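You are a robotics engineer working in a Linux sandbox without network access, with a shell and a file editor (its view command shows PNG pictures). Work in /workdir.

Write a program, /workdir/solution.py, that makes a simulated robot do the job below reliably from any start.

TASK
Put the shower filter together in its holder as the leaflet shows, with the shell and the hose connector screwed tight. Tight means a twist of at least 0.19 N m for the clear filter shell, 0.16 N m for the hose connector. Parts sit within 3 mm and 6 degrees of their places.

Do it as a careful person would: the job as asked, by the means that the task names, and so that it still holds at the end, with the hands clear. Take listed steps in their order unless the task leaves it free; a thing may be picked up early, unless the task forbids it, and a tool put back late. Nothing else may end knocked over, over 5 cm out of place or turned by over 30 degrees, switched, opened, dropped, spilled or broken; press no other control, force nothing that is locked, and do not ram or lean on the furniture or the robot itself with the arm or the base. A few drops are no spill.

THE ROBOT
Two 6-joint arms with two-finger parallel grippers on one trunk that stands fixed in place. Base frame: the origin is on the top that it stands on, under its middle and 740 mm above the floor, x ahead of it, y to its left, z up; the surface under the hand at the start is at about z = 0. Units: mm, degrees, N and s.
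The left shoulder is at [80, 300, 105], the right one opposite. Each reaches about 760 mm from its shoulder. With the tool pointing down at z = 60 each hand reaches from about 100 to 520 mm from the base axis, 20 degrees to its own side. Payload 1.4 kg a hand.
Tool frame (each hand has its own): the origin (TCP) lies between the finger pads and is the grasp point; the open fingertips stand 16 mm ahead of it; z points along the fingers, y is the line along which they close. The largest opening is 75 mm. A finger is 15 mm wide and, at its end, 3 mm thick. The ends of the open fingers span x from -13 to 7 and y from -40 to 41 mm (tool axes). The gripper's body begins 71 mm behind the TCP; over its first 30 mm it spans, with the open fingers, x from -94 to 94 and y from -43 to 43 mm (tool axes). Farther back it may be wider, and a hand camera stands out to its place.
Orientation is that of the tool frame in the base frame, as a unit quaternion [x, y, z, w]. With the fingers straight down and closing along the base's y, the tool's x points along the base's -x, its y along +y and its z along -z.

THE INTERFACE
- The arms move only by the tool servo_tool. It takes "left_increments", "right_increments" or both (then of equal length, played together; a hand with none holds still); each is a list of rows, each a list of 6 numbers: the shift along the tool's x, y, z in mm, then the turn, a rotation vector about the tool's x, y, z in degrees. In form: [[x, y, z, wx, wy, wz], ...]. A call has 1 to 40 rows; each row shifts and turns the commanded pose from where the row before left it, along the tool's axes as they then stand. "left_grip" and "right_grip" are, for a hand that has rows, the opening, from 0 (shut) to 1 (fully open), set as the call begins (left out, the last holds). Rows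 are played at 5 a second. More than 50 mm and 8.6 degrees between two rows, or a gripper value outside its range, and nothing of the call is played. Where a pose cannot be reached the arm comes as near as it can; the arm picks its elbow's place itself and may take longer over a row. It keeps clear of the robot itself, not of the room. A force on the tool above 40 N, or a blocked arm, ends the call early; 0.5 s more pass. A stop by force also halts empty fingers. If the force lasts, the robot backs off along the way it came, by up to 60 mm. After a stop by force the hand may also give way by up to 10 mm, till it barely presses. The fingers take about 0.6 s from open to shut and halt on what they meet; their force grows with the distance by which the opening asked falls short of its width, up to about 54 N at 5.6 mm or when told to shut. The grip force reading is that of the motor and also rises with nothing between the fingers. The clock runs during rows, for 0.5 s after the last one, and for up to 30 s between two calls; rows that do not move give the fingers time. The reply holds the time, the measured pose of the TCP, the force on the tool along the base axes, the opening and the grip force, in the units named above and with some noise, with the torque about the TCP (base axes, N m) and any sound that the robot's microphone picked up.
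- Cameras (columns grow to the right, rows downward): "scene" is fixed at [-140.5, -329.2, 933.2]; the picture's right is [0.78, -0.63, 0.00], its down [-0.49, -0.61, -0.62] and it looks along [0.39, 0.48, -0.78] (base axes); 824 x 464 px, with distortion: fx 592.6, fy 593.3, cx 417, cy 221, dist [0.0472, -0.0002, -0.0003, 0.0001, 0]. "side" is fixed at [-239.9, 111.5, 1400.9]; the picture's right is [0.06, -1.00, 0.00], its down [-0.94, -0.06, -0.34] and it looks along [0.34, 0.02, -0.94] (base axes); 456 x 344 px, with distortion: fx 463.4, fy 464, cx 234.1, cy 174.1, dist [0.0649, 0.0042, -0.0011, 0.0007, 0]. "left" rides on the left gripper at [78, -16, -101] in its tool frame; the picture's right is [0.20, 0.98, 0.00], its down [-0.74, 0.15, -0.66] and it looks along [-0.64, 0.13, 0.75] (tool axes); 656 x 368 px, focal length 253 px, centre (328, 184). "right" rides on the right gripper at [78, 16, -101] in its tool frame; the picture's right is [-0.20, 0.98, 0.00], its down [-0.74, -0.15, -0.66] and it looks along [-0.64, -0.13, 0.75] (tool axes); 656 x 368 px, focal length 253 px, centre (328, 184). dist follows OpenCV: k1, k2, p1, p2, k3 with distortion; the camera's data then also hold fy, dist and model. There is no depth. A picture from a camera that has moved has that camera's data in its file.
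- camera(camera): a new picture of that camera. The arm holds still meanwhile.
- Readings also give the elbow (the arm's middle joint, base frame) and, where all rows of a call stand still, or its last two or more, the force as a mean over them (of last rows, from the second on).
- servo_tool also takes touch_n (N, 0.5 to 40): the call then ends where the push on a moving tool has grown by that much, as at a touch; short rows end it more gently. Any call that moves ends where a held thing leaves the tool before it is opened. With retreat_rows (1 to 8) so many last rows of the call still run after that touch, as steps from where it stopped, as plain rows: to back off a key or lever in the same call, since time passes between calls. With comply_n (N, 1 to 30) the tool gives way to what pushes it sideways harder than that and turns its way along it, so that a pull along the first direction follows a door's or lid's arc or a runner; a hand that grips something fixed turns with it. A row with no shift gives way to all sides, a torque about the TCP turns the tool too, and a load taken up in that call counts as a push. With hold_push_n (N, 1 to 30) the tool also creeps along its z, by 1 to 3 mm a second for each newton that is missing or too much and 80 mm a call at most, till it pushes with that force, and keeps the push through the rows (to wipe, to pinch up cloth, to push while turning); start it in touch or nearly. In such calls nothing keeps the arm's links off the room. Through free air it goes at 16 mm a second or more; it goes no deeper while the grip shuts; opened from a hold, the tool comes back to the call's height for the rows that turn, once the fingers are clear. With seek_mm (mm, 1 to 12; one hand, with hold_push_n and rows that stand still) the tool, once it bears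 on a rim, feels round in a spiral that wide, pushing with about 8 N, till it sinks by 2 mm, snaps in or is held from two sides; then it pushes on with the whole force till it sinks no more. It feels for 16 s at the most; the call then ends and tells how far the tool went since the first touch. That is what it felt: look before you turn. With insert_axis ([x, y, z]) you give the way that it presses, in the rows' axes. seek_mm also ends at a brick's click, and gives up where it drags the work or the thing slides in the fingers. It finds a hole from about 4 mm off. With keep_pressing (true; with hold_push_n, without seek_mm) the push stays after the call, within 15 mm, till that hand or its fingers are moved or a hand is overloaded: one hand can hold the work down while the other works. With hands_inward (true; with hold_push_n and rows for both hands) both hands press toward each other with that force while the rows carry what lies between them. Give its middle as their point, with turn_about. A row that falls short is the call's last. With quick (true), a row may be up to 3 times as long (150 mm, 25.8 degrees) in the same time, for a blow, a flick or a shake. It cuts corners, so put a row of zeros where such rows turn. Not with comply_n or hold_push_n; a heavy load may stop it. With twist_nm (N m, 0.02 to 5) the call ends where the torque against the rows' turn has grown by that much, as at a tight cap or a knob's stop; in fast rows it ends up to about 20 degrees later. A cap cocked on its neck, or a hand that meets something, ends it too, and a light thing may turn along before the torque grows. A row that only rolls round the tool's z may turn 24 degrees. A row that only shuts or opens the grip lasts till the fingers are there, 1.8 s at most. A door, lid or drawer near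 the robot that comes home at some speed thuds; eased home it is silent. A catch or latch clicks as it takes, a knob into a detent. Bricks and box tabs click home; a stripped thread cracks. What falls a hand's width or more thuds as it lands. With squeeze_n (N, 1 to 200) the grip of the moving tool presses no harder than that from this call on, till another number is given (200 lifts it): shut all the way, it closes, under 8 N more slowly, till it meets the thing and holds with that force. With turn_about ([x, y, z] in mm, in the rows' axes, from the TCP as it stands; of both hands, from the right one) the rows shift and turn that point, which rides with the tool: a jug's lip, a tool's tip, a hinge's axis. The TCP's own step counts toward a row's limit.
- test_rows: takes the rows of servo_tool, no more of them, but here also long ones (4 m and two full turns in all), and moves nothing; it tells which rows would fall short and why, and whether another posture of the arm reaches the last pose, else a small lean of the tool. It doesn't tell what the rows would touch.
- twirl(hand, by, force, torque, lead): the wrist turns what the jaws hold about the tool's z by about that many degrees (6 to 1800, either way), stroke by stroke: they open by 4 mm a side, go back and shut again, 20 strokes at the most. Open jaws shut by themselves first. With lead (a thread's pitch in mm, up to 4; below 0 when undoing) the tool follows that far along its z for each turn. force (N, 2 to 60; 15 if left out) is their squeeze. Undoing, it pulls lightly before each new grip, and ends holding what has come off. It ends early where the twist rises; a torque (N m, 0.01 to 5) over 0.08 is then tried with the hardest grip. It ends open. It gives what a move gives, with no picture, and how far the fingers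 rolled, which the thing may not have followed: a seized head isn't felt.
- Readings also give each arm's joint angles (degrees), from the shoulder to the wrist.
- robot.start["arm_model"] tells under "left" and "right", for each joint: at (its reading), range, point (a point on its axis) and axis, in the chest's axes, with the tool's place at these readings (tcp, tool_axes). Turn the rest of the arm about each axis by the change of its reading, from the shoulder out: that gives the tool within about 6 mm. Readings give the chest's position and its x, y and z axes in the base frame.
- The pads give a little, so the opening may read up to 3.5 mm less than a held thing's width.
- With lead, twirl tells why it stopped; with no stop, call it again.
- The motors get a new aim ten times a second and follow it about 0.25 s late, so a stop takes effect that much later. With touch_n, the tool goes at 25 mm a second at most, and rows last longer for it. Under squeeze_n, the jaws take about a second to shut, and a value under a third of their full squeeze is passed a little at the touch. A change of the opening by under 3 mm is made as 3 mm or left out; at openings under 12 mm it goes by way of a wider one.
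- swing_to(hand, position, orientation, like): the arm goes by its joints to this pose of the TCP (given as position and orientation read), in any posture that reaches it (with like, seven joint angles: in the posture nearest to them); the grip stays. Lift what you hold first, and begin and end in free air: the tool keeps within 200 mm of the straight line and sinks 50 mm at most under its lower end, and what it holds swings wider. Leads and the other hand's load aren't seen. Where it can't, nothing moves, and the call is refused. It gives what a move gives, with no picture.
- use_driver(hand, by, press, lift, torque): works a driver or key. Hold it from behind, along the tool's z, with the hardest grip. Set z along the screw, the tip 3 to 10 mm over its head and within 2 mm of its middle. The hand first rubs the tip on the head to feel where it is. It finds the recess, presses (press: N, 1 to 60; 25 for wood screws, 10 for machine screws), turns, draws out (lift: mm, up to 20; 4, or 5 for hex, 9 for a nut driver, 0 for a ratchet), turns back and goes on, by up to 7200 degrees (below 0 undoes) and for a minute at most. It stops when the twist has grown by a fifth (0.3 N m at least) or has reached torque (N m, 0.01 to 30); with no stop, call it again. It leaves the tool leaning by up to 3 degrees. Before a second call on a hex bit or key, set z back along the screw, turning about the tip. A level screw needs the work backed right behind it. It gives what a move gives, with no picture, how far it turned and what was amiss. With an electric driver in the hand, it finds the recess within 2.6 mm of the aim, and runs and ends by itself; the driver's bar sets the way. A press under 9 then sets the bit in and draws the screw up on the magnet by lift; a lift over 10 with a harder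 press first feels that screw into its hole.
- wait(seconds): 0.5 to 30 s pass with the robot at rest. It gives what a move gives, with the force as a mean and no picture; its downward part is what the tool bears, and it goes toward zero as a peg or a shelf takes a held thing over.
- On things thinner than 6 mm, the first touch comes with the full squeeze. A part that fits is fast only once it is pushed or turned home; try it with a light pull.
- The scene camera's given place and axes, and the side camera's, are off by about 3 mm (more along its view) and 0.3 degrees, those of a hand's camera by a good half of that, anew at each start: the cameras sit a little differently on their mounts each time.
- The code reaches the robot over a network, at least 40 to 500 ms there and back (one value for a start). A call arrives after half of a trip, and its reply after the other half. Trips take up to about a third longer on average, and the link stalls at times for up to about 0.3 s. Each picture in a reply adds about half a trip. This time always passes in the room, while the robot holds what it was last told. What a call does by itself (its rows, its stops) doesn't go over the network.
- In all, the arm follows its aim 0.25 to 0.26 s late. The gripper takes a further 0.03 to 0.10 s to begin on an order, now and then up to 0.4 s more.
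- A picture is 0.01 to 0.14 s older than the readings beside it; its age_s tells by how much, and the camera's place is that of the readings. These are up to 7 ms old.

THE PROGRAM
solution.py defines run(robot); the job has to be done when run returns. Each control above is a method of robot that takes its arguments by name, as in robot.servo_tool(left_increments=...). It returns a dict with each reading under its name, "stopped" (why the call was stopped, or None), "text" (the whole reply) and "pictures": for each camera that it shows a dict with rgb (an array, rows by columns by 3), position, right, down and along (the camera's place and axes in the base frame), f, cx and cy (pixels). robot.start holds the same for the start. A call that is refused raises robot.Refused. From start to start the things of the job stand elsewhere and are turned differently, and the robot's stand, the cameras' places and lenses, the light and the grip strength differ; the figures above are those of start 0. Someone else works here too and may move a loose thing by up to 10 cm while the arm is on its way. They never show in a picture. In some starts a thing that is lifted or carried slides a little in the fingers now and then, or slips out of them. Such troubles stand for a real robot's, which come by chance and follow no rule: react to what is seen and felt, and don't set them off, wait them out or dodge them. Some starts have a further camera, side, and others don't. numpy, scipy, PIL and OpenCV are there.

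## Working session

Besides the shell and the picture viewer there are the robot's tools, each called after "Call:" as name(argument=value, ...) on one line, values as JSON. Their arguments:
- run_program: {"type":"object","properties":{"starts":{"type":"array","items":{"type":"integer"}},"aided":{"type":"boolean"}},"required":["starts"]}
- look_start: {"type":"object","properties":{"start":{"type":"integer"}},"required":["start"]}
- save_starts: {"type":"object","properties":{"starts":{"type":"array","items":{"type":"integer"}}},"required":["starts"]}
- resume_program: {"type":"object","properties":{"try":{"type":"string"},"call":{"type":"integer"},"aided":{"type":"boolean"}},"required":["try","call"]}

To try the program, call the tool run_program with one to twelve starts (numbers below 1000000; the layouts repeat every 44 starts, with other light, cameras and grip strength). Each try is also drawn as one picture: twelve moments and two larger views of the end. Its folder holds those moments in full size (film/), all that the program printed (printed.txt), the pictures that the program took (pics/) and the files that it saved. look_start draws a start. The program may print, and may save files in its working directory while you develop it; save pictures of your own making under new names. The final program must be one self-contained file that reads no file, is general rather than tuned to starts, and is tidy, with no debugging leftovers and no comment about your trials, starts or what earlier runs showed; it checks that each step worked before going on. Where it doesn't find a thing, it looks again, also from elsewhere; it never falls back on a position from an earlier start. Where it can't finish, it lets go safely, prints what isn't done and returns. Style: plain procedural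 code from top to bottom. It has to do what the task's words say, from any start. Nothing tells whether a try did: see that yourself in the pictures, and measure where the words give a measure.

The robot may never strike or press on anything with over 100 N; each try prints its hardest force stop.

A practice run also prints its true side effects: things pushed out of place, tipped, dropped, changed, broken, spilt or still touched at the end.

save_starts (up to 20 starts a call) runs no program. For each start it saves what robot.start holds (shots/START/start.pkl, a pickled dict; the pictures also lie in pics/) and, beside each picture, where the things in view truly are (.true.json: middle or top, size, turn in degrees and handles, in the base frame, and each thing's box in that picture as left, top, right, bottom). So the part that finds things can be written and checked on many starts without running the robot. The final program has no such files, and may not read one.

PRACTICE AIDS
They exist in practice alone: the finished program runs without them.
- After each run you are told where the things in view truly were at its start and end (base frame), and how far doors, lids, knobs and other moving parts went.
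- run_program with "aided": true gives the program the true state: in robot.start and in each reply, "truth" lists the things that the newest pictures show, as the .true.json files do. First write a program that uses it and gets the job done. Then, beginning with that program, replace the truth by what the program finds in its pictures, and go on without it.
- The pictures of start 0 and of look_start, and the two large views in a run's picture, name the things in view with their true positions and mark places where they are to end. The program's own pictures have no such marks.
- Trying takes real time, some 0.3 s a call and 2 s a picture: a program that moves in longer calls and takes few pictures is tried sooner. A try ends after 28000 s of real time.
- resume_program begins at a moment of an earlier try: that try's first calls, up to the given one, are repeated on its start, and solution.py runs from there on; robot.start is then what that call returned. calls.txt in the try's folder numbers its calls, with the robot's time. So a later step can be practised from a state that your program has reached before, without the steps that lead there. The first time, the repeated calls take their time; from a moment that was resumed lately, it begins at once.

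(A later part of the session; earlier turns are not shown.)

```bash
cd /workdir && cat lib/a_kin.py && cat lib/d_vision.py
```

```text
"""Puts the shower filter together in its holder and screws the shell and the hose connector tight."""
from itertools import chain
from types import SimpleNamespace

import cv2
import numpy as np
from numpy.linalg import inv, norm
from scipy.optimize import least_squares
from scipy.spatial.transform import Rotation

job = SimpleNamespace()


class Trouble(Exception):
    """A step did not work."""


# ---------------------------------------------------------------- geometry of the arms

SIDE = {"left": 1.0, "right": -1.0}
UP = np.array([0.0, 0.0, 1.0])
DOWNWARD = np.diag([-1.0, 1.0, -1.0])
UPPER_ARM, FOREARM, WRIST_DROP = 264.0, np.array([245.0, 0.0, 60.0]), 74.0
WRIST_TO_TCP = np.array([44.0, 0.0, 166.3])
LOW = np.array([-148.0, -88.0, -88.0, -178.0, -88.0, -118.0])
HIGH = np.array([148.0, 118.0, 85.0, -2.0, 88.0, 118.0])
FULL_OPENING = 75.0


def turn(axis, degrees):
    """Rotation matrices about the axis 0, 1 or 2."""
    angle = np.radians(np.asarray(degrees, float))
    i, j = (axis + 1) % 3, (axis + 2) % 3
    m = np.zeros(angle.shape + (3, 3))
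    m[..., axis, axis] = 1.0
    m[..., i, i] = m[..., j, j] = np.cos(angle)
    m[..., j, i] = np.sin(angle)
    m[..., i, j] = -np.sin(angle)
    return m


def frame(place=(0, 0, 0), axes=np.eye(3)):
    place, axes = np.asarray(place, float), np.asarray(axes, float)
    m = np.zeros(np.broadcast_shapes(place.shape[:-1], axes.shape[:-2]) + (4, 4))
    m[..., :3, :3], m[..., :3, 3], m[..., 3, 3] = axes, place, 1.0
    return m


def spin(degrees):
    return frame(axes=turn(2, degrees))


def rise(height):
    return frame(np.multiply.outer(height, UP))


def nudge(x):
    """The pose of a shift (mm) and a rotation vector (degrees)."""
    return frame(x[..., :3], Rotation.from_rotvec(x[..., 3:6], degrees=True).as_matrix())


def nudge_of(pose):
    return np.concatenate([pose[..., :3, 3], Rotation.from_matrix(pose[..., :3, :3]).as_rotvec(degrees=True)], -1)


def apply(pose, points):
    return points @ np.swapaxes(pose[..., :3, :3], -1, -2) + pose[..., None, :3, 3]


def foot(hand):
    return np.array([60.0, 300.0 * SIDE[hand], 105.0])


def arm_points(hand, q):
    """Shoulder, elbow, the wrist's pose and the tool's pose for one or many sets of joint angles."""
    q = np.asarray(q, float)
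    swing = turn(2, q[..., 0])
    shoulder = foot(hand) + 20.0 * swing[..., 0]
    elbow = shoulder + UPPER_ARM * (swing @ turn(1, q[..., 1]))[..., 2]
    wrist = elbow + swing @ turn(1, q[..., 1] + q[..., 2]) @ FOREARM
    pitch = swing @ turn(1, q[..., 1] + q[..., 2] + q[..., 3])
    axes = pitch @ turn(0, q[..., 4]) @ turn(2, q[..., 5]) @ DOWNWARD
    return shoulder, elbow, frame(wrist, pitch), frame(wrist - WRIST_DROP * pitch[..., 2] + axes @ WRIST_TO_TCP, axes)


def tool_pose(hand, q):
    return arm_points(hand, q)[3]


def joints_for(hand, pose):
    """Joint angles for tool poses; nan where the arm is too short."""
    axes = pose[..., :3, :3]
    centre = pose[..., :3, 3] - axes @ WRIST_TO_TCP - foot(hand)
    swing = np.degrees(np.arctan2(centre[..., 1], centre[..., 0]))
    m = turn(2, -swing) @ axes @ DOWNWARD
    pitch = np.arctan2(m[..., 0, 2], m[..., 2, 2])
    lean = np.degrees(np.arcsin(np.clip(-m[..., 1, 2], -1, 1)))
    roll = np.degrees(np.arctan2(m[..., 1, 0], m[..., 1, 1]))
    out = np.hypot(centre[..., 0], centre[..., 1]) - 20.0 + WRIST_DROP * np.sin(pitch)
    up = centre[..., 2] + WRIST_DROP * np.cos(pitch)
    fore = norm(FOREARM)
    cosine = (out ** 2 + up ** 2 - UPPER_ARM ** 2 - fore ** 2) / (2 * UPPER_ARM * fore)
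    bend = np.arccos(np.where(np.abs(cosine) < 0.96, cosine, np.nan))
    shoulder = np.degrees(np.arctan2(out, up) - np.arctan2(fore * np.sin(bend), UPPER_ARM + fore * np.cos(bend)))
    elbow = np.degrees(bend - np.arctan2(FOREARM[0], FOREARM[2]))
    return np.stack([swing, shoulder, elbow, np.degrees(pitch) - shoulder - elbow, lean, roll], -1)


def levers(hand, q):
    """How strongly the arm's weight bears on each joint."""
    shoulder, elbow, wrist, tool = arm_points(hand, q)
    swing, joint = turn(2, q[..., 0]), wrist[..., :3, 3]
    weight = tool[..., :3, 3] + tool[..., :3, :3] @ [-35.0, 0.0, -100.0]
    out, across = swing[..., 0], swing[..., 1]
    return np.stack([0 * q[..., 0], ((joint - shoulder) * out).sum(-1) / 300, ((joint - elbow) * out).sum(-1) / 300,
                     ((weight - joint) * out).sum(-1) / 100, ((weight - joint) * across).sum(-1) / 100,
                     tool[..., 2, 1]], -1)


# What an arm's readings get wrong: joint offsets, sag, play and the camera's seat, with their likely spread.
USUAL_ERRORS = np.array([[0, 0, 0, 0, 0, 0], [0, 0.2, -0.2, 0.7, -0.1, 0],
                         [-0.15, -0.1, -0.04, -0.04, -0.03, -0.1], [0, 0, 0, 0, 0, 0]])
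ERROR_SPREAD = np.array([[1.0, 1.0, 1.2, 2.5, 2.5, 3.0], [0.01, 0.4, 0.4, 0.3, 0.4, 0.3],
                         [0.05, 0.1, 0.05, 0.05, 0.04, 0.08], [1.5, 1.5, 2.5, 0.2, 0.2, 0.2]])


def joint_error(hand, q, heading, errors=None):
    """True minus read joint angles."""
    offset, sag, play, _ = job.arms[hand].errors if errors is None else errors
    return offset + sag * levers(hand, q) + play * heading


def true_joints(hand):
    arm = job.arms[hand]
    return arm.q + joint_error(hand, arm.q, arm.heading)


def true_tool(hand):
    return tool_pose(hand, true_joints(hand))


def joint_room(hand, q):
    """Degrees left to the nearest joint stop; negative beyond it."""
    read = q - job.arms[hand].errors[0]
    return np.nan_to_num(np.minimum(read - LOW, HIGH - read).min(-1), nan=-99.0)


def read_pose(reply, hand):
    return frame(reply[hand + "_position"], Rotation.from_quat(reply[hand + "_orientation"]).as_matrix())


def read_joints(reply, hand):
    """The joint angles that agree best with the rounded joint and pose readings."""
    a, side = reply[hand + "_joint angles"], SIDE[hand]
    q = np.array([-side * a[0], a[1], a[3] - 90, a[4] - 90, side * (a[5] - 90), side * a[6]])
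    here, scale = inv(tool_pose(hand, q)), np.array([0.1, 0.1, 0.1, 0.05, 0.05, 0.05])
    slopes = nudge_of(here @ tool_pose(hand, q + 0.03 * np.eye(6))) / scale
    return q + 0.03 * np.linalg.solve(slopes @ slopes.T + np.eye(6), slopes @ (nudge_of(here @ read_pose(reply, hand)) / scale))


# ---------------------------------------------------------------- fitting outlines to pictures

FINGER_CORNERS = np.array([(x, y, z) for z, front, back, thick in ((16, 7, -13, 3), (-19, 10, -24, 8), (-60, 11, -70, 25),
                                                                  (-70, 11, -88, 26))
                           for x in (front, back) for y in (0, thick)], float)


def picture_pose(picture):
    axes = np.array([picture["right"], picture["down"], picture["along"]]).T
    return frame(picture["position"], Rotation.from_matrix(axes).as_matrix())


def make_view(picture, camera):
    """A picture made ready for fitting: no distortion, its gradients, and which pixels the fingers leave free."""
    rgb = np.ascontiguousarray(picture["rgb"], np.uint8)
    lens = np.array([[picture["f"], 0, picture["cx"] - 0.5], [0, picture.get("fy", picture["f"]), picture["cy"] - 0.5],
                     [0, 0, 1]])
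    free = np.ones(rgb.shape[:2], np.uint8)
    if picture.get("dist") is not None:
        rgb, free = (cv2.undistort(image, lens, np.asarray(picture["dist"], float)) for image in (rgb, free))
    colours = cv2.cvtColor(rgb, cv2.COLOR_RGB2YCrCb).astype(np.float32)
    soft = cv2.GaussianBlur(np.dstack([110 * np.log(colours[..., 0] + 40), 1.5 * colours[..., 1:]]), (0, 0), 0.7)
    view = SimpleNamespace(camera=camera, rgb=rgb, lens=lens, free=free, pose=job.shift @ picture_pose(picture), slack=10.0,
                           gx=cv2.Sobel(soft, -1, 1, 0, scale=0.125), gy=cv2.Sobel(soft, -1, 0, 1, scale=0.125))
    if camera in SIDE:
        arm = job.arms[camera]
        view.q, view.heading = joints_for(camera, picture_pose(picture) @ inv(arm.mount)), arm.heading
        view.slack = 9.0 if len(arm.sightings) > 1 else 40.0
        fingers = np.zeros_like(free)
        fingers[283:] = 1
        for sign in (1, -1):
            corners = (FINGER_CORNERS + [0, arm.opening / 2, 0]) * [1, sign, 1]
            uv = pixels(view, apply(inv(arm.mount @ nudge(arm.errors[3])), corners)).round().astype(np.int32)
            for first in (0, 4, 8):
                cv2.fillConvexPoly(fingers, cv2.convexHull(uv[first:first + 8]), 1)
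        view.free = 1 - cv2.dilate(fingers, np.ones((9, 9), np.uint8))
        view.pose = camera_pose(camera, view.q, view.heading)
    return view


def look(camera):
    return make_view(job.robot.camera(camera=camera)["pictures"][camera], camera)


def camera_pose(hand, q, heading, errors=None):
    """Where a hand's camera truly is at the joint angles read."""
    arm = job.arms[hand]
    errors = arm.errors if errors is None else errors
    return tool_pose(hand, q + joint_error(hand, q, heading, errors)) @ arm.mount @ nudge(errors[3])


def pixels(view, points):
    """Pixels of points given in the camera's axes."""
    return points[..., :2] / np.maximum(points[..., 2:], 1.0) * np.diag(view.lens)[:2] + view.lens[:2, 2]


def usable(view, points):
    """Which points (in the camera's axes) fall on free pixels."""
    uv = pixels(view, points).round().astype(int)
    height, width = view.free.shape
    inside = (points[..., 2] > 20) & (uv > 2).all(-1) & (uv < [width - 3, height - 3]).all(-1)
    return inside & (view.free[uv[..., 1].clip(0, height - 1), uv[..., 0].clip(0, width - 1)] > 0)


def hidden(points, eye, solids, grown):
    """Which points lie behind upright cylinders, grown by so much, as seen from the eye."""
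    d = eye - points
    a = np.maximum((d[:, :2] ** 2).sum(1), 1e-9)
    b = (points[:, :2] * d[:, :2]).sum(1) / a
    c = (points[:, :2] ** 2).sum(1)
    dz = np.where(np.abs(d[:, 2]) < 1e-6, 1e-6, d[:, 2])
    hit = np.zeros(len(points), bool)
    for r, z0, z1 in solids:
        half = np.sqrt(np.maximum(b * b - (c - (r + grown) ** 2) / a, 0))
        t0, t1 = (z0 - grown - points[:, 2]) / dz, (z1 + grown - points[:, 2]) / dz
        enter = np.maximum(np.maximum(-b - half, np.minimum(t0, t1)), 0)
        hit |= enter < np.minimum(np.minimum(half - b, np.maximum(t0, t1)), 1)
    return hit


def outline(name, eye):
    """Points on a thing's edges as seen from the eye: rows of place, tangent, outward direction and tone."""
    rows = []

    def line(a, b, out, count, tone):
        places = a + np.outer((np.arange(count) + 0.5) / count, b - a)
        rows.append(np.c_[places, np.tile(np.r_[(b - a) / norm(b - a), out, tone], (count, 1))])

    def ring(middle, r, count, tone):
        axes = turn(2, np.arange(count) * 360 / count)
        rows.append(np.c_[middle + r * axes[..., 0], axes[..., 1], axes[..., 0], np.full(count, tone)])

    for z, r, count, tone in SHAPES[name].rings:
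        ring(z * UP, r, count, tone)
    for r, z0, z1, count, tone in SHAPES[name].walls:
        spread = np.arccos(min(r / max(np.hypot(*eye[:2]), 1e-6), 1.0))
        for out in turn(2, np.degrees(np.arctan2(eye[1], eye[0]) + np.array([spread, -spread])))[..., 0]:
            line(r * out + z0 * UP, r * out + z1 * UP, out, count, tone)
    if name == "holder":
        for side, axes in enumerate(turn(2, [0, 90, 180, 270])):
            out, half = axes[:, 0], PLATE[side % 2]
            along, top = axes[:, 1] * (PLATE[1 - side % 2] - 4), out * (half - 0.3) + (PLATE[2] - 0.3) * UP
            ring(np.sign(out + axes[:, 1]).round() * [38, 53, 0] + 12 * UP, 4.1, 10, 1)
            if out @ eye > half:
                line(out * half - along, out * half + along, out, 16, -1)
            else:
                line(top - along, top + along, out, 32, -1)
            if out @ eye > half + 0.3 * eye[2]:
                line(top - along, top + along, out, 16, 1)
    rows = np.vstack(rows)
    return rows[~hidden(rows[:, :3], eye, SHAPES[name].solids, -0.25)]


def traced(view, name, pose, others):
    """The visible edge points of a thing at a pose: places on it, pixels, normals in the picture and tones."""
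    seen = inv(view.pose) @ pose
    rows = outline(name, inv(seen)[:3, 3])
    keep = usable(view, apply(seen, rows[:, :3]))
    for other, where in others.items():
        if other != name and other in SHAPES:
            to_other = inv(where)
            keep &= ~hidden(apply(to_other @ pose, rows[:, :3]), (to_other @ view.pose)[:3, 3], SHAPES[other].solids, 0.7)
    rows = rows[keep]
    uv, ahead, outside = (pixels(view, apply(seen, rows[:, :3] + 0.2 * step)) for step in (0, rows[:, 3:6], rows[:, 6:9]))
    normals = (ahead - uv)[:, ::-1] * [-1, 1] / np.maximum(norm(ahead - uv, axis=1, keepdims=True), 1e-9)
    normals *= np.where(((outside - uv) * normals).sum(1, keepdims=True) < 0, -1, 1)
    return rows[:, :3], uv, normals, rows[:, 9]


def nearest_edges(view, uv, normals, tones, reach):
    """For each point, how far along its normal the fitting edge lies, and how clear that edge is (0 to 1)."""
    offsets = np.arange(-np.ceil(reach * 2) - 1, np.ceil(reach * 2) + 2) * 0.5
    tangents = normals[:, ::-1] * [1, -1]
    gx = gy = 0
    for side in (-1.0, 0.0, 1.0):
        at = (uv[:, None] + offsets[:, None] * normals[:, None] + side * tangents[:, None]).astype(np.float32)
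        gx = gx + cv2.remap(view.gx, at, None, cv2.INTER_CUBIC) / 3
        gy = gy + cv2.remap(view.gy, at, None, cv2.INTER_CUBIC) / 3
    across, along = (gx * v[:, None, :1] + gy * v[:, None, 1:] for v in (normals, tangents))
    across[..., 0] *= across[..., 0] * tones[:, None] <= 0
    strength = np.sqrt(np.maximum((across ** 2).sum(-1) - 1.5 * (along ** 2).sum(-1), 0))
    mid = strength[:, 1:-1]
    merit = ((mid >= strength[:, :-2]) & (mid > strength[:, 2:])) * mid / (mid + 6.0)
    merit *= np.exp(-0.5 * (offsets[1:-1] / (0.7 * reach)) ** 2)
    k = merit.argmax(1) + 1
    a, b, c = (strength[np.arange(len(uv)), k + d] for d in (-1, 0, 1))
    shift = offsets[k] + 0.25 * np.clip((a - c) / np.minimum(a - 2 * b + c, -1e-6), -1, 1)
    return shift, (merit.max(1) > 0) * b / (b + 6.0)


def edge_maps(view):
    """For twelve directions, how clear an edge lies at or next to each pixel."""
    if not hasattr(view, "maps"):
        xx, xy, yy = ((a * b).sum(-1) for a, b in ((view.gx, view.gx), (view.gx, view.gy), (view.gy, view.gy)))
        view.maps = []
        for angle in np.arange(12) * np.pi / 6:
            edge = np.sqrt(np.maximum((xx - yy) * np.cos(angle) + 2 * xy * np.sin(angle) - 0.6 * (xx + yy), 0) / 0.4)
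            edge = cv2.dilate((edge / (edge + 8)).astype(np.float32), np.ones((3, 3), np.uint8))
            view.maps.append(np.where(view.free, cv2.GaussianBlur(edge, (0, 0), 1.0), np.float32(0.15)))
    return view.maps


def search(view, name, poses, reach, others, keep=4):
    """Slides the outlines of these poses over the picture and gives the best matches, swung about the camera."""
    maps = np.pad(edge_maps(view), ((0, 0), (reach, reach), (reach, reach)), constant_values=0.15)
    found = []
    for pose in poses:
        _, uv, normals, _ = traced(view, name, pose, others)
        if len(uv) < 15:
            continue
        ways = np.round(np.arctan2(normals[:, 1], normals[:, 0]) / np.pi * 12).astype(int) % 12
        total = sum(maps[way, v:v + 2 * reach + 1, u:u + 2 * reach + 1] for (u, v), way in zip(uv.round().astype(int), ways))
        for _ in range(2):
            _, score, _, at = cv2.minMaxLoc(total)
            cv2.circle(total, at, 3, 0, -1)
            a, b = (inv(view.lens) @ np.append(uv.mean(0) + shift, 1) for shift in (0, np.array(at) - reach))
            swing = nudge(np.r_[0, 0, 0, np.degrees(np.cross(a, b) / norm(a) / norm(b))])
            found.append((score / len(uv), view.pose @ swing @ inv(view.pose) @ pose))
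    return [pose for _, pose in sorted(found, key=lambda f: -f[0])[:keep]]


def refine(view, name, pose, expected, spread, others, reaches=(4, 3, 2, 2, 1.5, 1.5)):
    """Fits a thing's pose to the edges. It is held near the expected pose by the spread (mm, degrees; its own axes)."""
    fit = SimpleNamespace(pose=pose, support=0.0, points=0, information=np.zeros((6, 6)))
    prior = np.diag(np.asarray(spread, float) ** -2)
    for reach in reaches:
        places, uv, normals, tones = traced(view, name, fit.pose, others)
        if len(uv) < 15:
            fit.support = 0.0
            break
        shift, weight = nearest_edges(view, uv, normals, tones, reach)
        weight = weight / (1 + (shift / (0.4 * reach)) ** 2) ** 2
        moved = pixels(view, apply(inv(view.pose) @ fit.pose @ nudge(0.01 * np.eye(6)), places))
        slopes = ((moved - uv) * normals).sum(-1) / 0.01
        fit.information, fit.support, fit.points = (slopes * weight) @ slopes.T, weight.mean(), len(uv)
        pull = (slopes * weight) @ shift - prior @ nudge_of(inv(expected) @ fit.pose)
        fit.pose = fit.pose @ nudge(np.linalg.solve(fit.information + prior, pull))
    return fit


def in_view():
    """All things with their poses, those in the hands included."""
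    return dict(job.things, **{arm.load[0]: true_tool(hand) @ arm.load[1] for hand, arm in job.arms.items() if arm.load})


def locate(view, name, expected, spread, reach, trials=None, others=None):
    """The best fit of a thing within so many pixels of its expected pose or of the trial poses."""
    others = in_view() if others is None else others
    starts = [expected] + search(view, name, [expected] if trials is None else trials, reach, others)
    return max((refine(view, name, start, expected, spread, others) for start in starts), key=lambda fit: fit.support)


# ---------------------------------------------------------------- learning the arms' errors from the holder

def calibrate():
    """Fits both arms' errors and the holder's place to all sightings of the holder."""
    def unpack(x):
        errors = USUAL_ERRORS + ERROR_SPREAD * x[3:].reshape(2, 4, 6)
        return job.holder_guess @ frame([*(job.holder_doubt * x[:2]), 0], turn(2, 5 * x[2])), dict(zip(SIDE, errors))

    def misfit(x):
        holder, errors = unpack(x)
        parts = [x]
        for hand, (q, heading, seen, weight) in sightings.items():
            slip = nudge_of(inv(camera_pose(hand, q, heading, errors[hand]) @ seen) @ holder)
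            slip = (weight @ slip[..., None])[..., 0]
            parts.append((slip / (1 + (slip ** 2).sum(1, keepdims=True) / 12) ** 0.35).ravel())
        return np.concatenate(parts)

    sightings = {hand: [np.array(column) for column in zip(*arm.sightings)]
                 for hand, arm in job.arms.items() if arm.sightings}
    job.unknowns = least_squares(misfit, job.unknowns, method="lm", xtol=1e-4, ftol=1e-4).x
    job.things["holder"], errors = unpack(job.unknowns)
    for hand, arm in job.arms.items():
        arm.errors = errors[hand]


def sight_holder(view):
    """Measures the holder in a hand's picture and improves the calibration with it."""
    arm, holder = job.arms[view.camera], job.things["holder"]
    if len(arm.sightings) < 2:
        ray = (inv(view.pose) @ holder)[:3, 3]
        trials = [view.pose @ nudge(np.r_[ray * scale, ray / norm(ray) * angle]) @ inv(view.pose) @ holder
                  for scale in (-0.06, 0, 0.06) for angle in (-10, -5, 0, 5, 10)]
        fit = locate(view, "holder", holder, [30, 30, 30, 5, 5, 5], 55, trials)
    else:
        fit = locate(view, "holder", holder, [6, 6, 6, 1.5, 1.5, 1.5], 12)
    if fit.support < 0.27 or fit.points < 60:
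        return False
    noise = inv(fit.information + 1e-4 * np.eye(6)) + np.diag([0.35, 0.35, 0.5, 0.15, 0.15, 0.12]) ** 2
    arm.sightings.append((view.q, view.heading, inv(view.pose) @ fit.pose, np.linalg.cholesky(inv(noise)).T))
    calibrate()
    view.pose = camera_pose(view.camera, view.q, view.heading)
    return True


def viewpoint(hand, target, distance, roll=None, gap=30.0):
    """Joint angles from which a hand's camera sees the target past the open fingers, as steeply as may be."""
    arm = job.arms[hand]
    swing = np.degrees(np.arctan2(*(target - foot(hand))[1::-1]))
    rolls = np.arange(-90, 91, 30) if roll is None else roll + np.array([-15, 0, 15])
    pitch, lean, rolls, far, low = (g.ravel() for g in np.meshgrid(np.arange(-50, 21, 10), np.arange(-30, 31, 15), rolls,
                                                                   [1.0, 1.2, 1.45], [-0.42, -0.2]))
    axes = turn(2, swing) @ turn(1, pitch) @ turn(0, lean) @ turn(2, rolls) @ DOWNWARD
    ray = np.stack([0 * low, low, 1 + 0 * low], 1) @ arm.mount[:3, :3].T
    ray = (axes @ (ray / norm(ray, axis=1, keepdims=True))[..., None])[..., 0]
    q = joints_for(hand, frame(target - distance * far[:, None] * ray - axes @ arm.mount[:3, 3], axes))
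    cost = 60 * np.abs(np.arccos(-ray[:, 2]) - 0.5) + 60 * (far - 1) + 0.1 * np.abs(q[:, 4])
    cost += 0.1 * np.abs(q[:, 5] - (arm.q[5] if roll is None else roll))
    order = [i for i in np.argsort(cost) if joint_room(hand, q[i]) > 6][:200]
    for i in order:
        if clearance(hand, q[i], FULL_OPENING, arm.load, planned=True) > gap:
            return q[i]
    return None


def learn_arm(hand):
    """Shows a hand the holder from several sides."""
    arm = job.arms[hand]
    park(other_hand(hand))
    for roll, distance in ((0, 260), (-75, 210), (0, 190), (75, 210), (35, 240), (-35, 240)):
        q = viewpoint(hand, job.things["holder"][:3, 3] + 30 * UP, distance, roll, 30 if arm.sightings else 50)
        if q is not None and len(arm.sightings) < 4:
            travel(hand, q)
            sight_holder(look(hand))
    return len(arm.sightings) >= 2
```

```bash
cd /workdir && cat lib/e_find.py
```

```text
# ---------------------------------------------------------------- finding things anywhere on the table

REACHABLE = np.array([[-40.0, -620.0], [640.0, 620.0]])
FOOT_PLATE = np.array([(x, y, z) for x in (22, 102) for y in (194, 406) for z in (0, 8)], float)
LEAFLET_CORNERS = LEAFLET * [(x, y, z) for x, z in ((-1, 0), (0.39, 1), (1, 0)) for y in (-1, 1)]
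CIRCLE = turn(2, np.arange(0, 360, 15))[..., 0]


def hulls(name):
    """A thing's convex pieces, each as points."""
    if name == "leaflet":
        return [LEAFLET_CORNERS]
    pieces = [np.vstack([r * CIRCLE + z * UP for z in (z0, z1)]) for r, z0, z1 in SHAPES[name].solids]
    if name == "holder":
        pieces.append(PLATE * [(x, y, z) for x in (-1, 1) for y in (-1, 1) for z in (0, 1)])
    return pieces


def paint(view, mask, pieces, pose, corner=(0, 0)):
    """Fills the outlines of convex pieces at a pose into a mask whose corner lies at that pixel."""
    for piece in pieces:
        seen = apply(inv(view.pose) @ pose, piece)
        if (seen[:, 2] > 20).sum() > 2:
            uv = (pixels(view, seen[seen[:, 2] > 20]) - corner).clip(-3000, 3000)
            cv2.fillConvexPoly(mask, cv2.convexHull((8 * uv).round().astype(np.int32)), 1, shift=3)
    return mask


def robot_mask(view):
    """The pixels that show the robot itself."""
    mask = 1 - view.free
    balls = [MAST_BALLS]
    for hand in SIDE:
        paint(view, mask, [FOOT_PLATE * [1, SIDE[hand], 1]], np.eye(4))
        balls.append(stand_balls(hand, true_joints(hand)))
        middles, radii = arm_balls(hand, true_joints(hand), job.arms[hand].opening, job.arms[hand].load)
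        balls.append(np.c_[middles, radii][-8 if hand == view.camera else 0:])
    for *middle, r in np.vstack(balls):
        ray = middle - view.pose[:3, 3]
        across = np.linalg.svd(ray[None])[2][1:]
        if norm(ray) > r + 40:
            paint(view, mask, [middle + (r + 14) * CIRCLE[:, :2] @ across], np.eye(4))
    return mask


def on_table(view, uv, height):
    """Where the rays of pixels reach that height."""
    rays = np.concatenate([uv, np.ones_like(uv[..., :1])], -1) @ (view.pose[:3, :3] @ inv(view.lens)).T
    return view.pose[:3, 3] + rays * (height - view.pose[2, 3]) / np.minimum(rays[..., 2:], -1e-3)


def in_reach(places, more=0):
    """Which places lie on the bench and within reach, or so much farther."""
    low, high = np.maximum(REACHABLE[0] - [0, more], bench()[0]), np.minimum(REACHABLE[1] + more, bench()[1])
    return ((places[..., :2] > low) & (places[..., :2] < high)).all(-1)


def ramp(value, zero, one):
    return np.clip((value - zero) / (one - zero), 0, 1).astype(np.float32)


def sort_colours(view):
    """Adds to a view how much each pixel looks like the table and like each thing."""
    rgb = cv2.GaussianBlur(view.rgb.astype(np.float32), (0, 0), 0.6) + 8
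    light, blue = np.log(rgb.mean(-1)), np.log(rgb[..., 2] / rgb[..., 0])
    places = on_table(view, np.dstack(np.meshgrid(np.arange(light.shape[1]), np.arange(light.shape[0]))), 0.0)
    view.robot, view.beyond = robot_mask(view), ~in_reach(places, 60)
    table = ~view.beyond & (view.robot == 0) & (blue > 0.08)
    table &= blue > 0.75 * np.median(np.append(blue[table], 0.4))

    def relative(values):
        usual = np.median(np.append(values[table], 0.4))
        return values - (cv2.blur(values * table, (101, 101)) + 0.02 * usual) / (cv2.blur(1.0 * table, (101, 101)) + 0.02)

    light, blue = relative(light), relative(blue)
    rough = view.rough = np.sqrt(np.abs(cv2.blur(light ** 2, (5, 5)) - cv2.blur(light, (5, 5)) ** 2))
    view.table = ramp(blue, -0.19, -0.09) * ramp(light, -1.2, -0.8) * ramp(light, 0.55, 0.35)
    other, black = 1 - view.table, ramp(light, -0.95, -1.35)
    orange = cv2.dilate(ramp(blue, -0.65, -0.95) * ramp(light, -1.2, -0.7), np.ones((5, 5)))
    plain = other * (1 - orange)
    busy = cv2.GaussianBlur(np.minimum(rough, 0.3), (0, 0), 2.2 * view.lens[0, 0] / max(view.pose[2, 3], 120))
    view.like = {"leaflet": other * (0.5 + 0.5 * ramp(light, -0.3, 0.1)),
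                 "holder": plain * np.maximum(ramp(light, 0.0, -0.3), 0.6 * ramp(rough, 0.1, 0.25)),
                 "strainer": other * (0.3 + 0.7 * orange) * (1 - black),
                 "core": np.maximum(black, other * ramp(light, -0.6, -0.9)),
                 "sleeve": plain * np.maximum(ramp(blue, -0.27, -0.39) * ramp(light, -0.6, 0.0), 0.35),
                 "shell": np.maximum(other, ramp(blue, -0.05, -0.12)) * (1 - orange) * (1 - black)
                 * (0.7 + 0.3 * ramp(blue, -0.46, -0.36) * ramp(light, -0.7, -0.3)),
                 "connector": np.maximum(0.4 * plain * (1 - 0.6 * black), ramp(busy, 0.06, 0.17)) * (1 - orange)}
    view.table *= view.free


def evidence(view, name):
    """For each pixel, what speaks for its lying inside a thing's outline, and just outside it."""
    if not hasattr(view, "like"):
        sort_colours(view)
    taken = np.zeros_like(view.free)
    for other, pose in job.things.items():
        if other != name:
            paint(view, taken, hulls(other), pose)
    open_ = (cv2.dilate(taken, np.ones((5, 5), np.uint8)) | view.robot | view.beyond) == 0
    like = view.like[name]
    return np.dstack([open_ * (1.4 * like - 0.4) * (1 - view.table * (like < 0.5)) - view.table * (like < 0.5),
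                      -0.8 * open_ * (like + 1 - view.table) / 2]).astype(np.float32)


def match(view, gains, name, pose, slack):
    """How well a picture bears out a thing within so many mm of a pose (1 at best), and where it fits best."""
    pieces = hulls(name)
    points = np.vstack(pieces)
    middle = (points.min(0) + points.max(0)) / 2
    size, middle = norm(points - middle, axis=1).max(), apply(pose, middle[None])[0]
    ray = apply(inv(view.pose), middle[None])[0]
    if ray[2] < 0.5 * size + 20:
        return 0.0, pose
    cell = size / (36 if name == "leaflet" else 18)
    half, play = int(1.15 * size / cell) + 5, int(slack / cell) + 1
    swing = Rotation.align_vectors([ray], [UP])[0].as_matrix()
    aimed = SimpleNamespace(pose=view.pose @ frame(axes=swing),
                            lens=np.array([[norm(ray) / cell, 0, half + play], [0, norm(ray) / cell, half + play], [0, 0, 1]]))
    patch = cv2.warpPerspective(gains, aimed.lens @ swing.T @ inv(view.lens), (2 * (half + play) + 1,) * 2)
    inside = paint(aimed, np.zeros((2 * half + 1,) * 2, np.uint8), pieces, pose, (play, play))
    rim = cv2.dilate(inside, np.ones((9, 9), np.uint8)) - cv2.dilate(inside, np.ones((3, 3), np.uint8))
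    if name == "shell" and upright(pose):  # From above, its clear wall hardly shows: its cap has to tell.
        inside = inside + 5 * paint(aimed, np.zeros_like(inside), pieces[1:], pose, (play, play))
    template = np.dstack([inside / inside.sum(), rim / max(rim.sum(), 1)]).astype(np.float32)
    shifts = np.hypot(*np.mgrid[-play:play + 1, -play:play + 1]) / play
    _, score, _, at = cv2.minMaxLoc(cv2.matchTemplate(patch, template, cv2.TM_CCORR) - 0.02 * shifts ** 2)
    shift = on_table(aimed, np.array(at) + half, middle[2]) - middle
    return score, frame(shift * [1, 1, 0] * (norm(shift) < 5 * (slack + cell))) @ pose


def spots(view, gains, name):
    """The places on the table where a picture has the most of a thing's look."""
    if name == "leaflet":
        return [np.array([x, y, 0.0]) for x in (460, 560, 660) for y in range(-400, 401, 100)]
    part = SHAPES[name]
    width = 0.5 * part.radius * view.lens[0, 0] / max(1.25 * view.pose[2, 3], 150)
    heat, found = cv2.GaussianBlur(np.maximum(gains[..., 0], 0) ** 2, (0, 0), max(width, 1.5)), []
    for _ in range(8):
        _, top, _, at = cv2.minMaxLoc(heat)
        cv2.circle(heat, at, int(4 * width) + 2, 0, -1)
        if top > 0.08:
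            found.append(on_table(view, np.array(at), min(part.height / 2, 30)) * [1, 1, 0])
    return found


def grounded(name, pose):
    """The pose raised or lowered so that the part just touches the table."""
    return rise(-apply(pose, np.vstack(hulls(name)))[:, 2].min()) @ pose


def resting(name, lying):
    """A thing's poses on the table with its middle over the origin."""
    if name not in PARTS:
        return spin(np.arange(-32, 33, 8) if name == "leaflet" else np.arange(-90, 90, 10))
    pose = frame(axes=turn(1, lying * (123 if name == "strainer" else 90))) @ rise(-SHAPES[name].height / 2)
    return spin(np.arange(0, 360, 15) if lying else [0]) @ grounded(name, pose)


def middle_of(name, pose):
    return pose[:3, 3] + pose[:3, 2] * (SHAPES[name].height / 2 if name in SHAPES else 0)


def about_middle(name, pose, angle):
    """The pose turned about the upright line through the thing's middle."""
    middle = frame(middle_of(name, pose))
    return middle @ spin(angle) @ inv(middle) @ pose


def upright(pose):
    return pose[2, 2] > 0.9


def detect(name, views):
    """The pose of a thing that the pictures bear out best, and how well."""
    gains = [evidence(view, name) for view in views]
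    rests = np.concatenate([resting(name, lying) for lying in (False, True)[:1 + (name in PARTS)]])
    trials = []
    for view, gain in zip(views, gains):
        for spot in spots(view, gain, name):
            slack = 60 if name == "leaflet" else 0.4 * SHAPES[name].height + 8
            score, pose = max((match(view, gain, name, frame(spot) @ rest, slack) for rest in rests), key=lambda m: m[0])
            if score > 0.1 and in_reach(pose[:3, 3], 90 if name == "leaflet" else 0):
                trials.append((score, view, gain, pose))
    best, most = None, 0.0
    for _, view, gain, pose in sorted(trials, key=lambda t: -t[0])[:8]:
        for step in (3.0, 1.5):
            turned = [about_middle(name, pose, step * k) for k in (0, -1, 1)]
            pose = max((match(view, gain, name, p, 12) for p in turned), key=lambda m: m[0])[1]
        matches = [match(other, other_gain, name, pose, max(other.slack, view.slack)) for other, other_gain in zip(views, gains)]
        scores = np.array([score for score, _ in matches])
        if scores.sum() > most:
            weights = np.maximum(scores, 0) ** 3 / np.array([other.slack for other in views]) ** 2
            best, most = frame(np.average([p[:3, 3] for _, p in matches], 0, weights), pose[:3, :3]), scores.sum()
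    return best, most


def fit_on_table(view, name, pose):
    """Fits the edges of a loose part near a pose."""
    spread = [8, 8, 2.5, 0.5, 0.5, 0.01] if upright(pose) else [2.5, 8, 8, 8, 0.5, 0.01]
    trials = [about_middle(name, pose, angle) for angle in ((0,) if upright(pose) else (-5, 0, 5))]
    return locate(view, name, pose, spread, 8, trials)


def fit_leaning(view, name, pose):
    """Fits the edges of a loose part that may lean on something or rest on the holder's plate."""
    middle = frame(middle_of(name, pose))
    leans = [spin(way) @ frame(axes=turn(0, lean)) @ spin(-way) for way in range(0, 360, 45) for lean in (12, 28)]
    trials = [grounded(name, middle @ lean @ inv(middle) @ pose) for lean in leans] + [rise(PLATE[2]) @ pose]
    return locate(view, name, pose, [20, 20, 20, 20, 20, 0.01], 22, trials)


def see_part(view, name, slack):
    """Measures a loose part within so many mm of where it is thought to be. Returns how well it is borne out."""
    score, pose = match(view, evidence(view, name), name, job.things[name], slack)
    fit = max((fit_on_table(view, name, start) for start in (pose, job.things[name])), key=lambda fit: fit.support)
    print("   see_part", name, round(score, 2), round(fit.support, 2))
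    merit = max(score + fit.support, 2.2 * fit.support if fit.points > 50 else -1)
    if merit > 0.5:
        job.things[name] = fit.pose if fit.support > 0.12 else pose
    return merit


def glitter(view, pose):
    """How much glitters where the shell at this pose has its metal band and its threaded stub."""
    rings = [(r * CIRCLE + z * UP) for r, z in ((28.5, 86.5), (6.0, 93.0), (6.0, 98.0))]
    shares = []
    for points in (rings[0], np.vstack(rings[1:])):
        seen = apply(inv(view.pose) @ pose, points)
        u, v = pixels(view, seen[usable(view, seen)]).round().astype(int).T
        shares.append(ramp(view.rough[v, u], 0.06, 0.2).sum() / max(len(u), 8))
    return np.mean(shares)


def recognise(view, name):
    """Seeks a part in the whole of a close picture, standing, lying or leaning. Returns whether it is there."""
    gains, (pose, score) = evidence(view, name), detect(name, [view])
    guesses = [job.things[name]]
    if score > 0.2:
        place = frame(middle_of(name, pose) * [1, 1, 0])
        lying = max((match(view, gains, name, place @ rest, 15) for rest in resting(name, True)), key=lambda m: m[0])[1]
        guesses += [place @ resting(name, False)[0], lying, about_middle(name, lying, 180)]
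    ranked = []
    for guess in guesses:
        fit = fit_on_table(view, name, match(view, gains, name, guess, 25)[1])
        leaning = fit_leaning(view, name, fit.pose)
        change = nudge_of(inv(fit.pose) @ leaning.pose)
        raised = leaning.pose[2, 3] - grounded(name, leaning.pose)[2, 3]
        if leaning.support > 1.25 * fit.support and -5 < raised < 16 and (norm(change[3:]) > 7 or raised > 6):
            fit = SimpleNamespace(pose=leaning.pose, support=leaning.support / 1.15)
        merit = match(view, gains, name, fit.pose, 2)[0] + 1.5 * fit.support
        ranked.append((merit + (0.6 * glitter(view, fit.pose) if name == "shell" else 0.05 * upright(guess)), fit.pose))
        print("   guess", np.round([ranked[-1][0], merit, fit.support], 2), middle_of(name, fit.pose).round(), fit.pose[:3, 2].round(1))
    merit, pose = max(ranked, key=lambda r: r[0])
    if merit > 0.85:
        job.things[name] = pose
    return merit > 0.85


def inspect(name, hand):
    """Has a close look at a part, and at its neighbours. Returns whether it is there."""
    for _ in range(3):
        middle = middle_of(name, job.things[name])
        q = viewpoint(hand, middle, 170)
        if q is None:
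            hand = other_hand(hand)
            continue
        park(other_hand(hand))
        travel(hand, q, FULL_OPENING)
        view = look(hand)
        for other in PARTS:
            if other in job.things and other != name and other not in job.seated and upright(job.things[other]):
                see_part(view, other, 16)
        if not recognise(view, name):
            break
        if norm(middle_of(name, job.things[name]) - middle) < 35:
            return True
    del job.things[name]
    return False


def fixed_views():
    """The pictures of the fixed cameras, with both arms out of the way."""
    for hand in SIDE:
        park(hand)
    return [look(camera) for camera in job.cameras]


def survey_views(near):
    """Yields pictures of the whole table from the raised hands, beginning near a place."""
    stations = [(hand, RAISED + [swing * SIDE[hand], 0, 0, 0, -38 * way * SIDE[hand], 90 * way * SIDE[hand]])
                for hand in SIDE for swing, way in ((-75, 1), (-35, 1), (10, 1), (55, -1), (-100, -1), (-55, -1), (-10, -1))]
    for hand, q in sorted(stations, key=lambda s: norm(tool_pose(*s)[:2, 3] - near[:2])):
        if clearance(hand, q, FULL_OPENING, planned=True) > 15:
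            park(other_hand(hand))
            travel(hand, q, FULL_OPENING)
            yield look(hand)


def nearer_hand(place):
    return "left" if place[1] > 0 else "right"


def find(name):
    """Seeks a part with the fixed cameras, then with those of the hands, and has a close look at each likely spot."""
    near = job.last_seen.get(name, job.things["holder"][:3, 3])
    for views in chain([fixed_views()], ([view] for view in survey_views(near))):
        pose, score = detect(name, views)
        if score > 0.25:
            job.things[name] = pose
            if inspect(name, nearer_hand(pose[:3, 3])):
                return
    raise Trouble("the %s is nowhere to be seen" % name)


def note_things(views):
    """Enters what the pictures show of the things that are not known yet."""
    for name in ("leaflet", "holder", "strainer", "sleeve", "core", "shell", "connector"):
        if name not in job.things:
            pose, score = detect(name, views)
            if score > (0.5 if name == "holder" else 0.3 if name == "leaflet" else 0.4):
                job.things[name] = pose
                if name == "holder":
                    job.holder_guess, job.holder_doubt = pose, 0.6 * min(view.slack for view in views)


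def survey():
    """Finds the things, and learns from the holder where the hands truly are."""
    views = [make_view(job.robot.start["pictures"][camera], camera) for camera in job.cameras]
    for view in views:
        sort_colours(view)
    for hand in SIDE:
        follow(hand, joint_line(hand, [true_joints(hand), LIFTED, parked(hand)]))
    note_things(views + fixed_views())
    stations = survey_views(np.array([250.0, 0.0]))
    while not {"leaflet", "holder"} <= set(job.things) and (view := next(stations, None)):
        note_things([view])
    if "holder" not in job.things:
        raise Trouble("the holder is nowhere to be seen")
    first = nearer_hand(job.things["holder"][:3, 3])
    job.hands = [hand for hand in (first, other_hand(first)) if learn_arm(hand)]
    if not job.hands:
        raise Trouble("no hand's camera makes out the holder")
    if job.holder_doubt < 10:
        job.shift = frame(job.things["holder"][:3, 3] - job.holder_guess[:3, 3])
        job.things.update({name: job.shift @ pose for name, pose in job.things.items() if name != "holder"})
    for name in sorted(set(PARTS) & set(job.things), key=lambda name: -job.things[name][1, 3]):
        inspect(name, nearer_hand(job.things[name][:3, 3]))
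```

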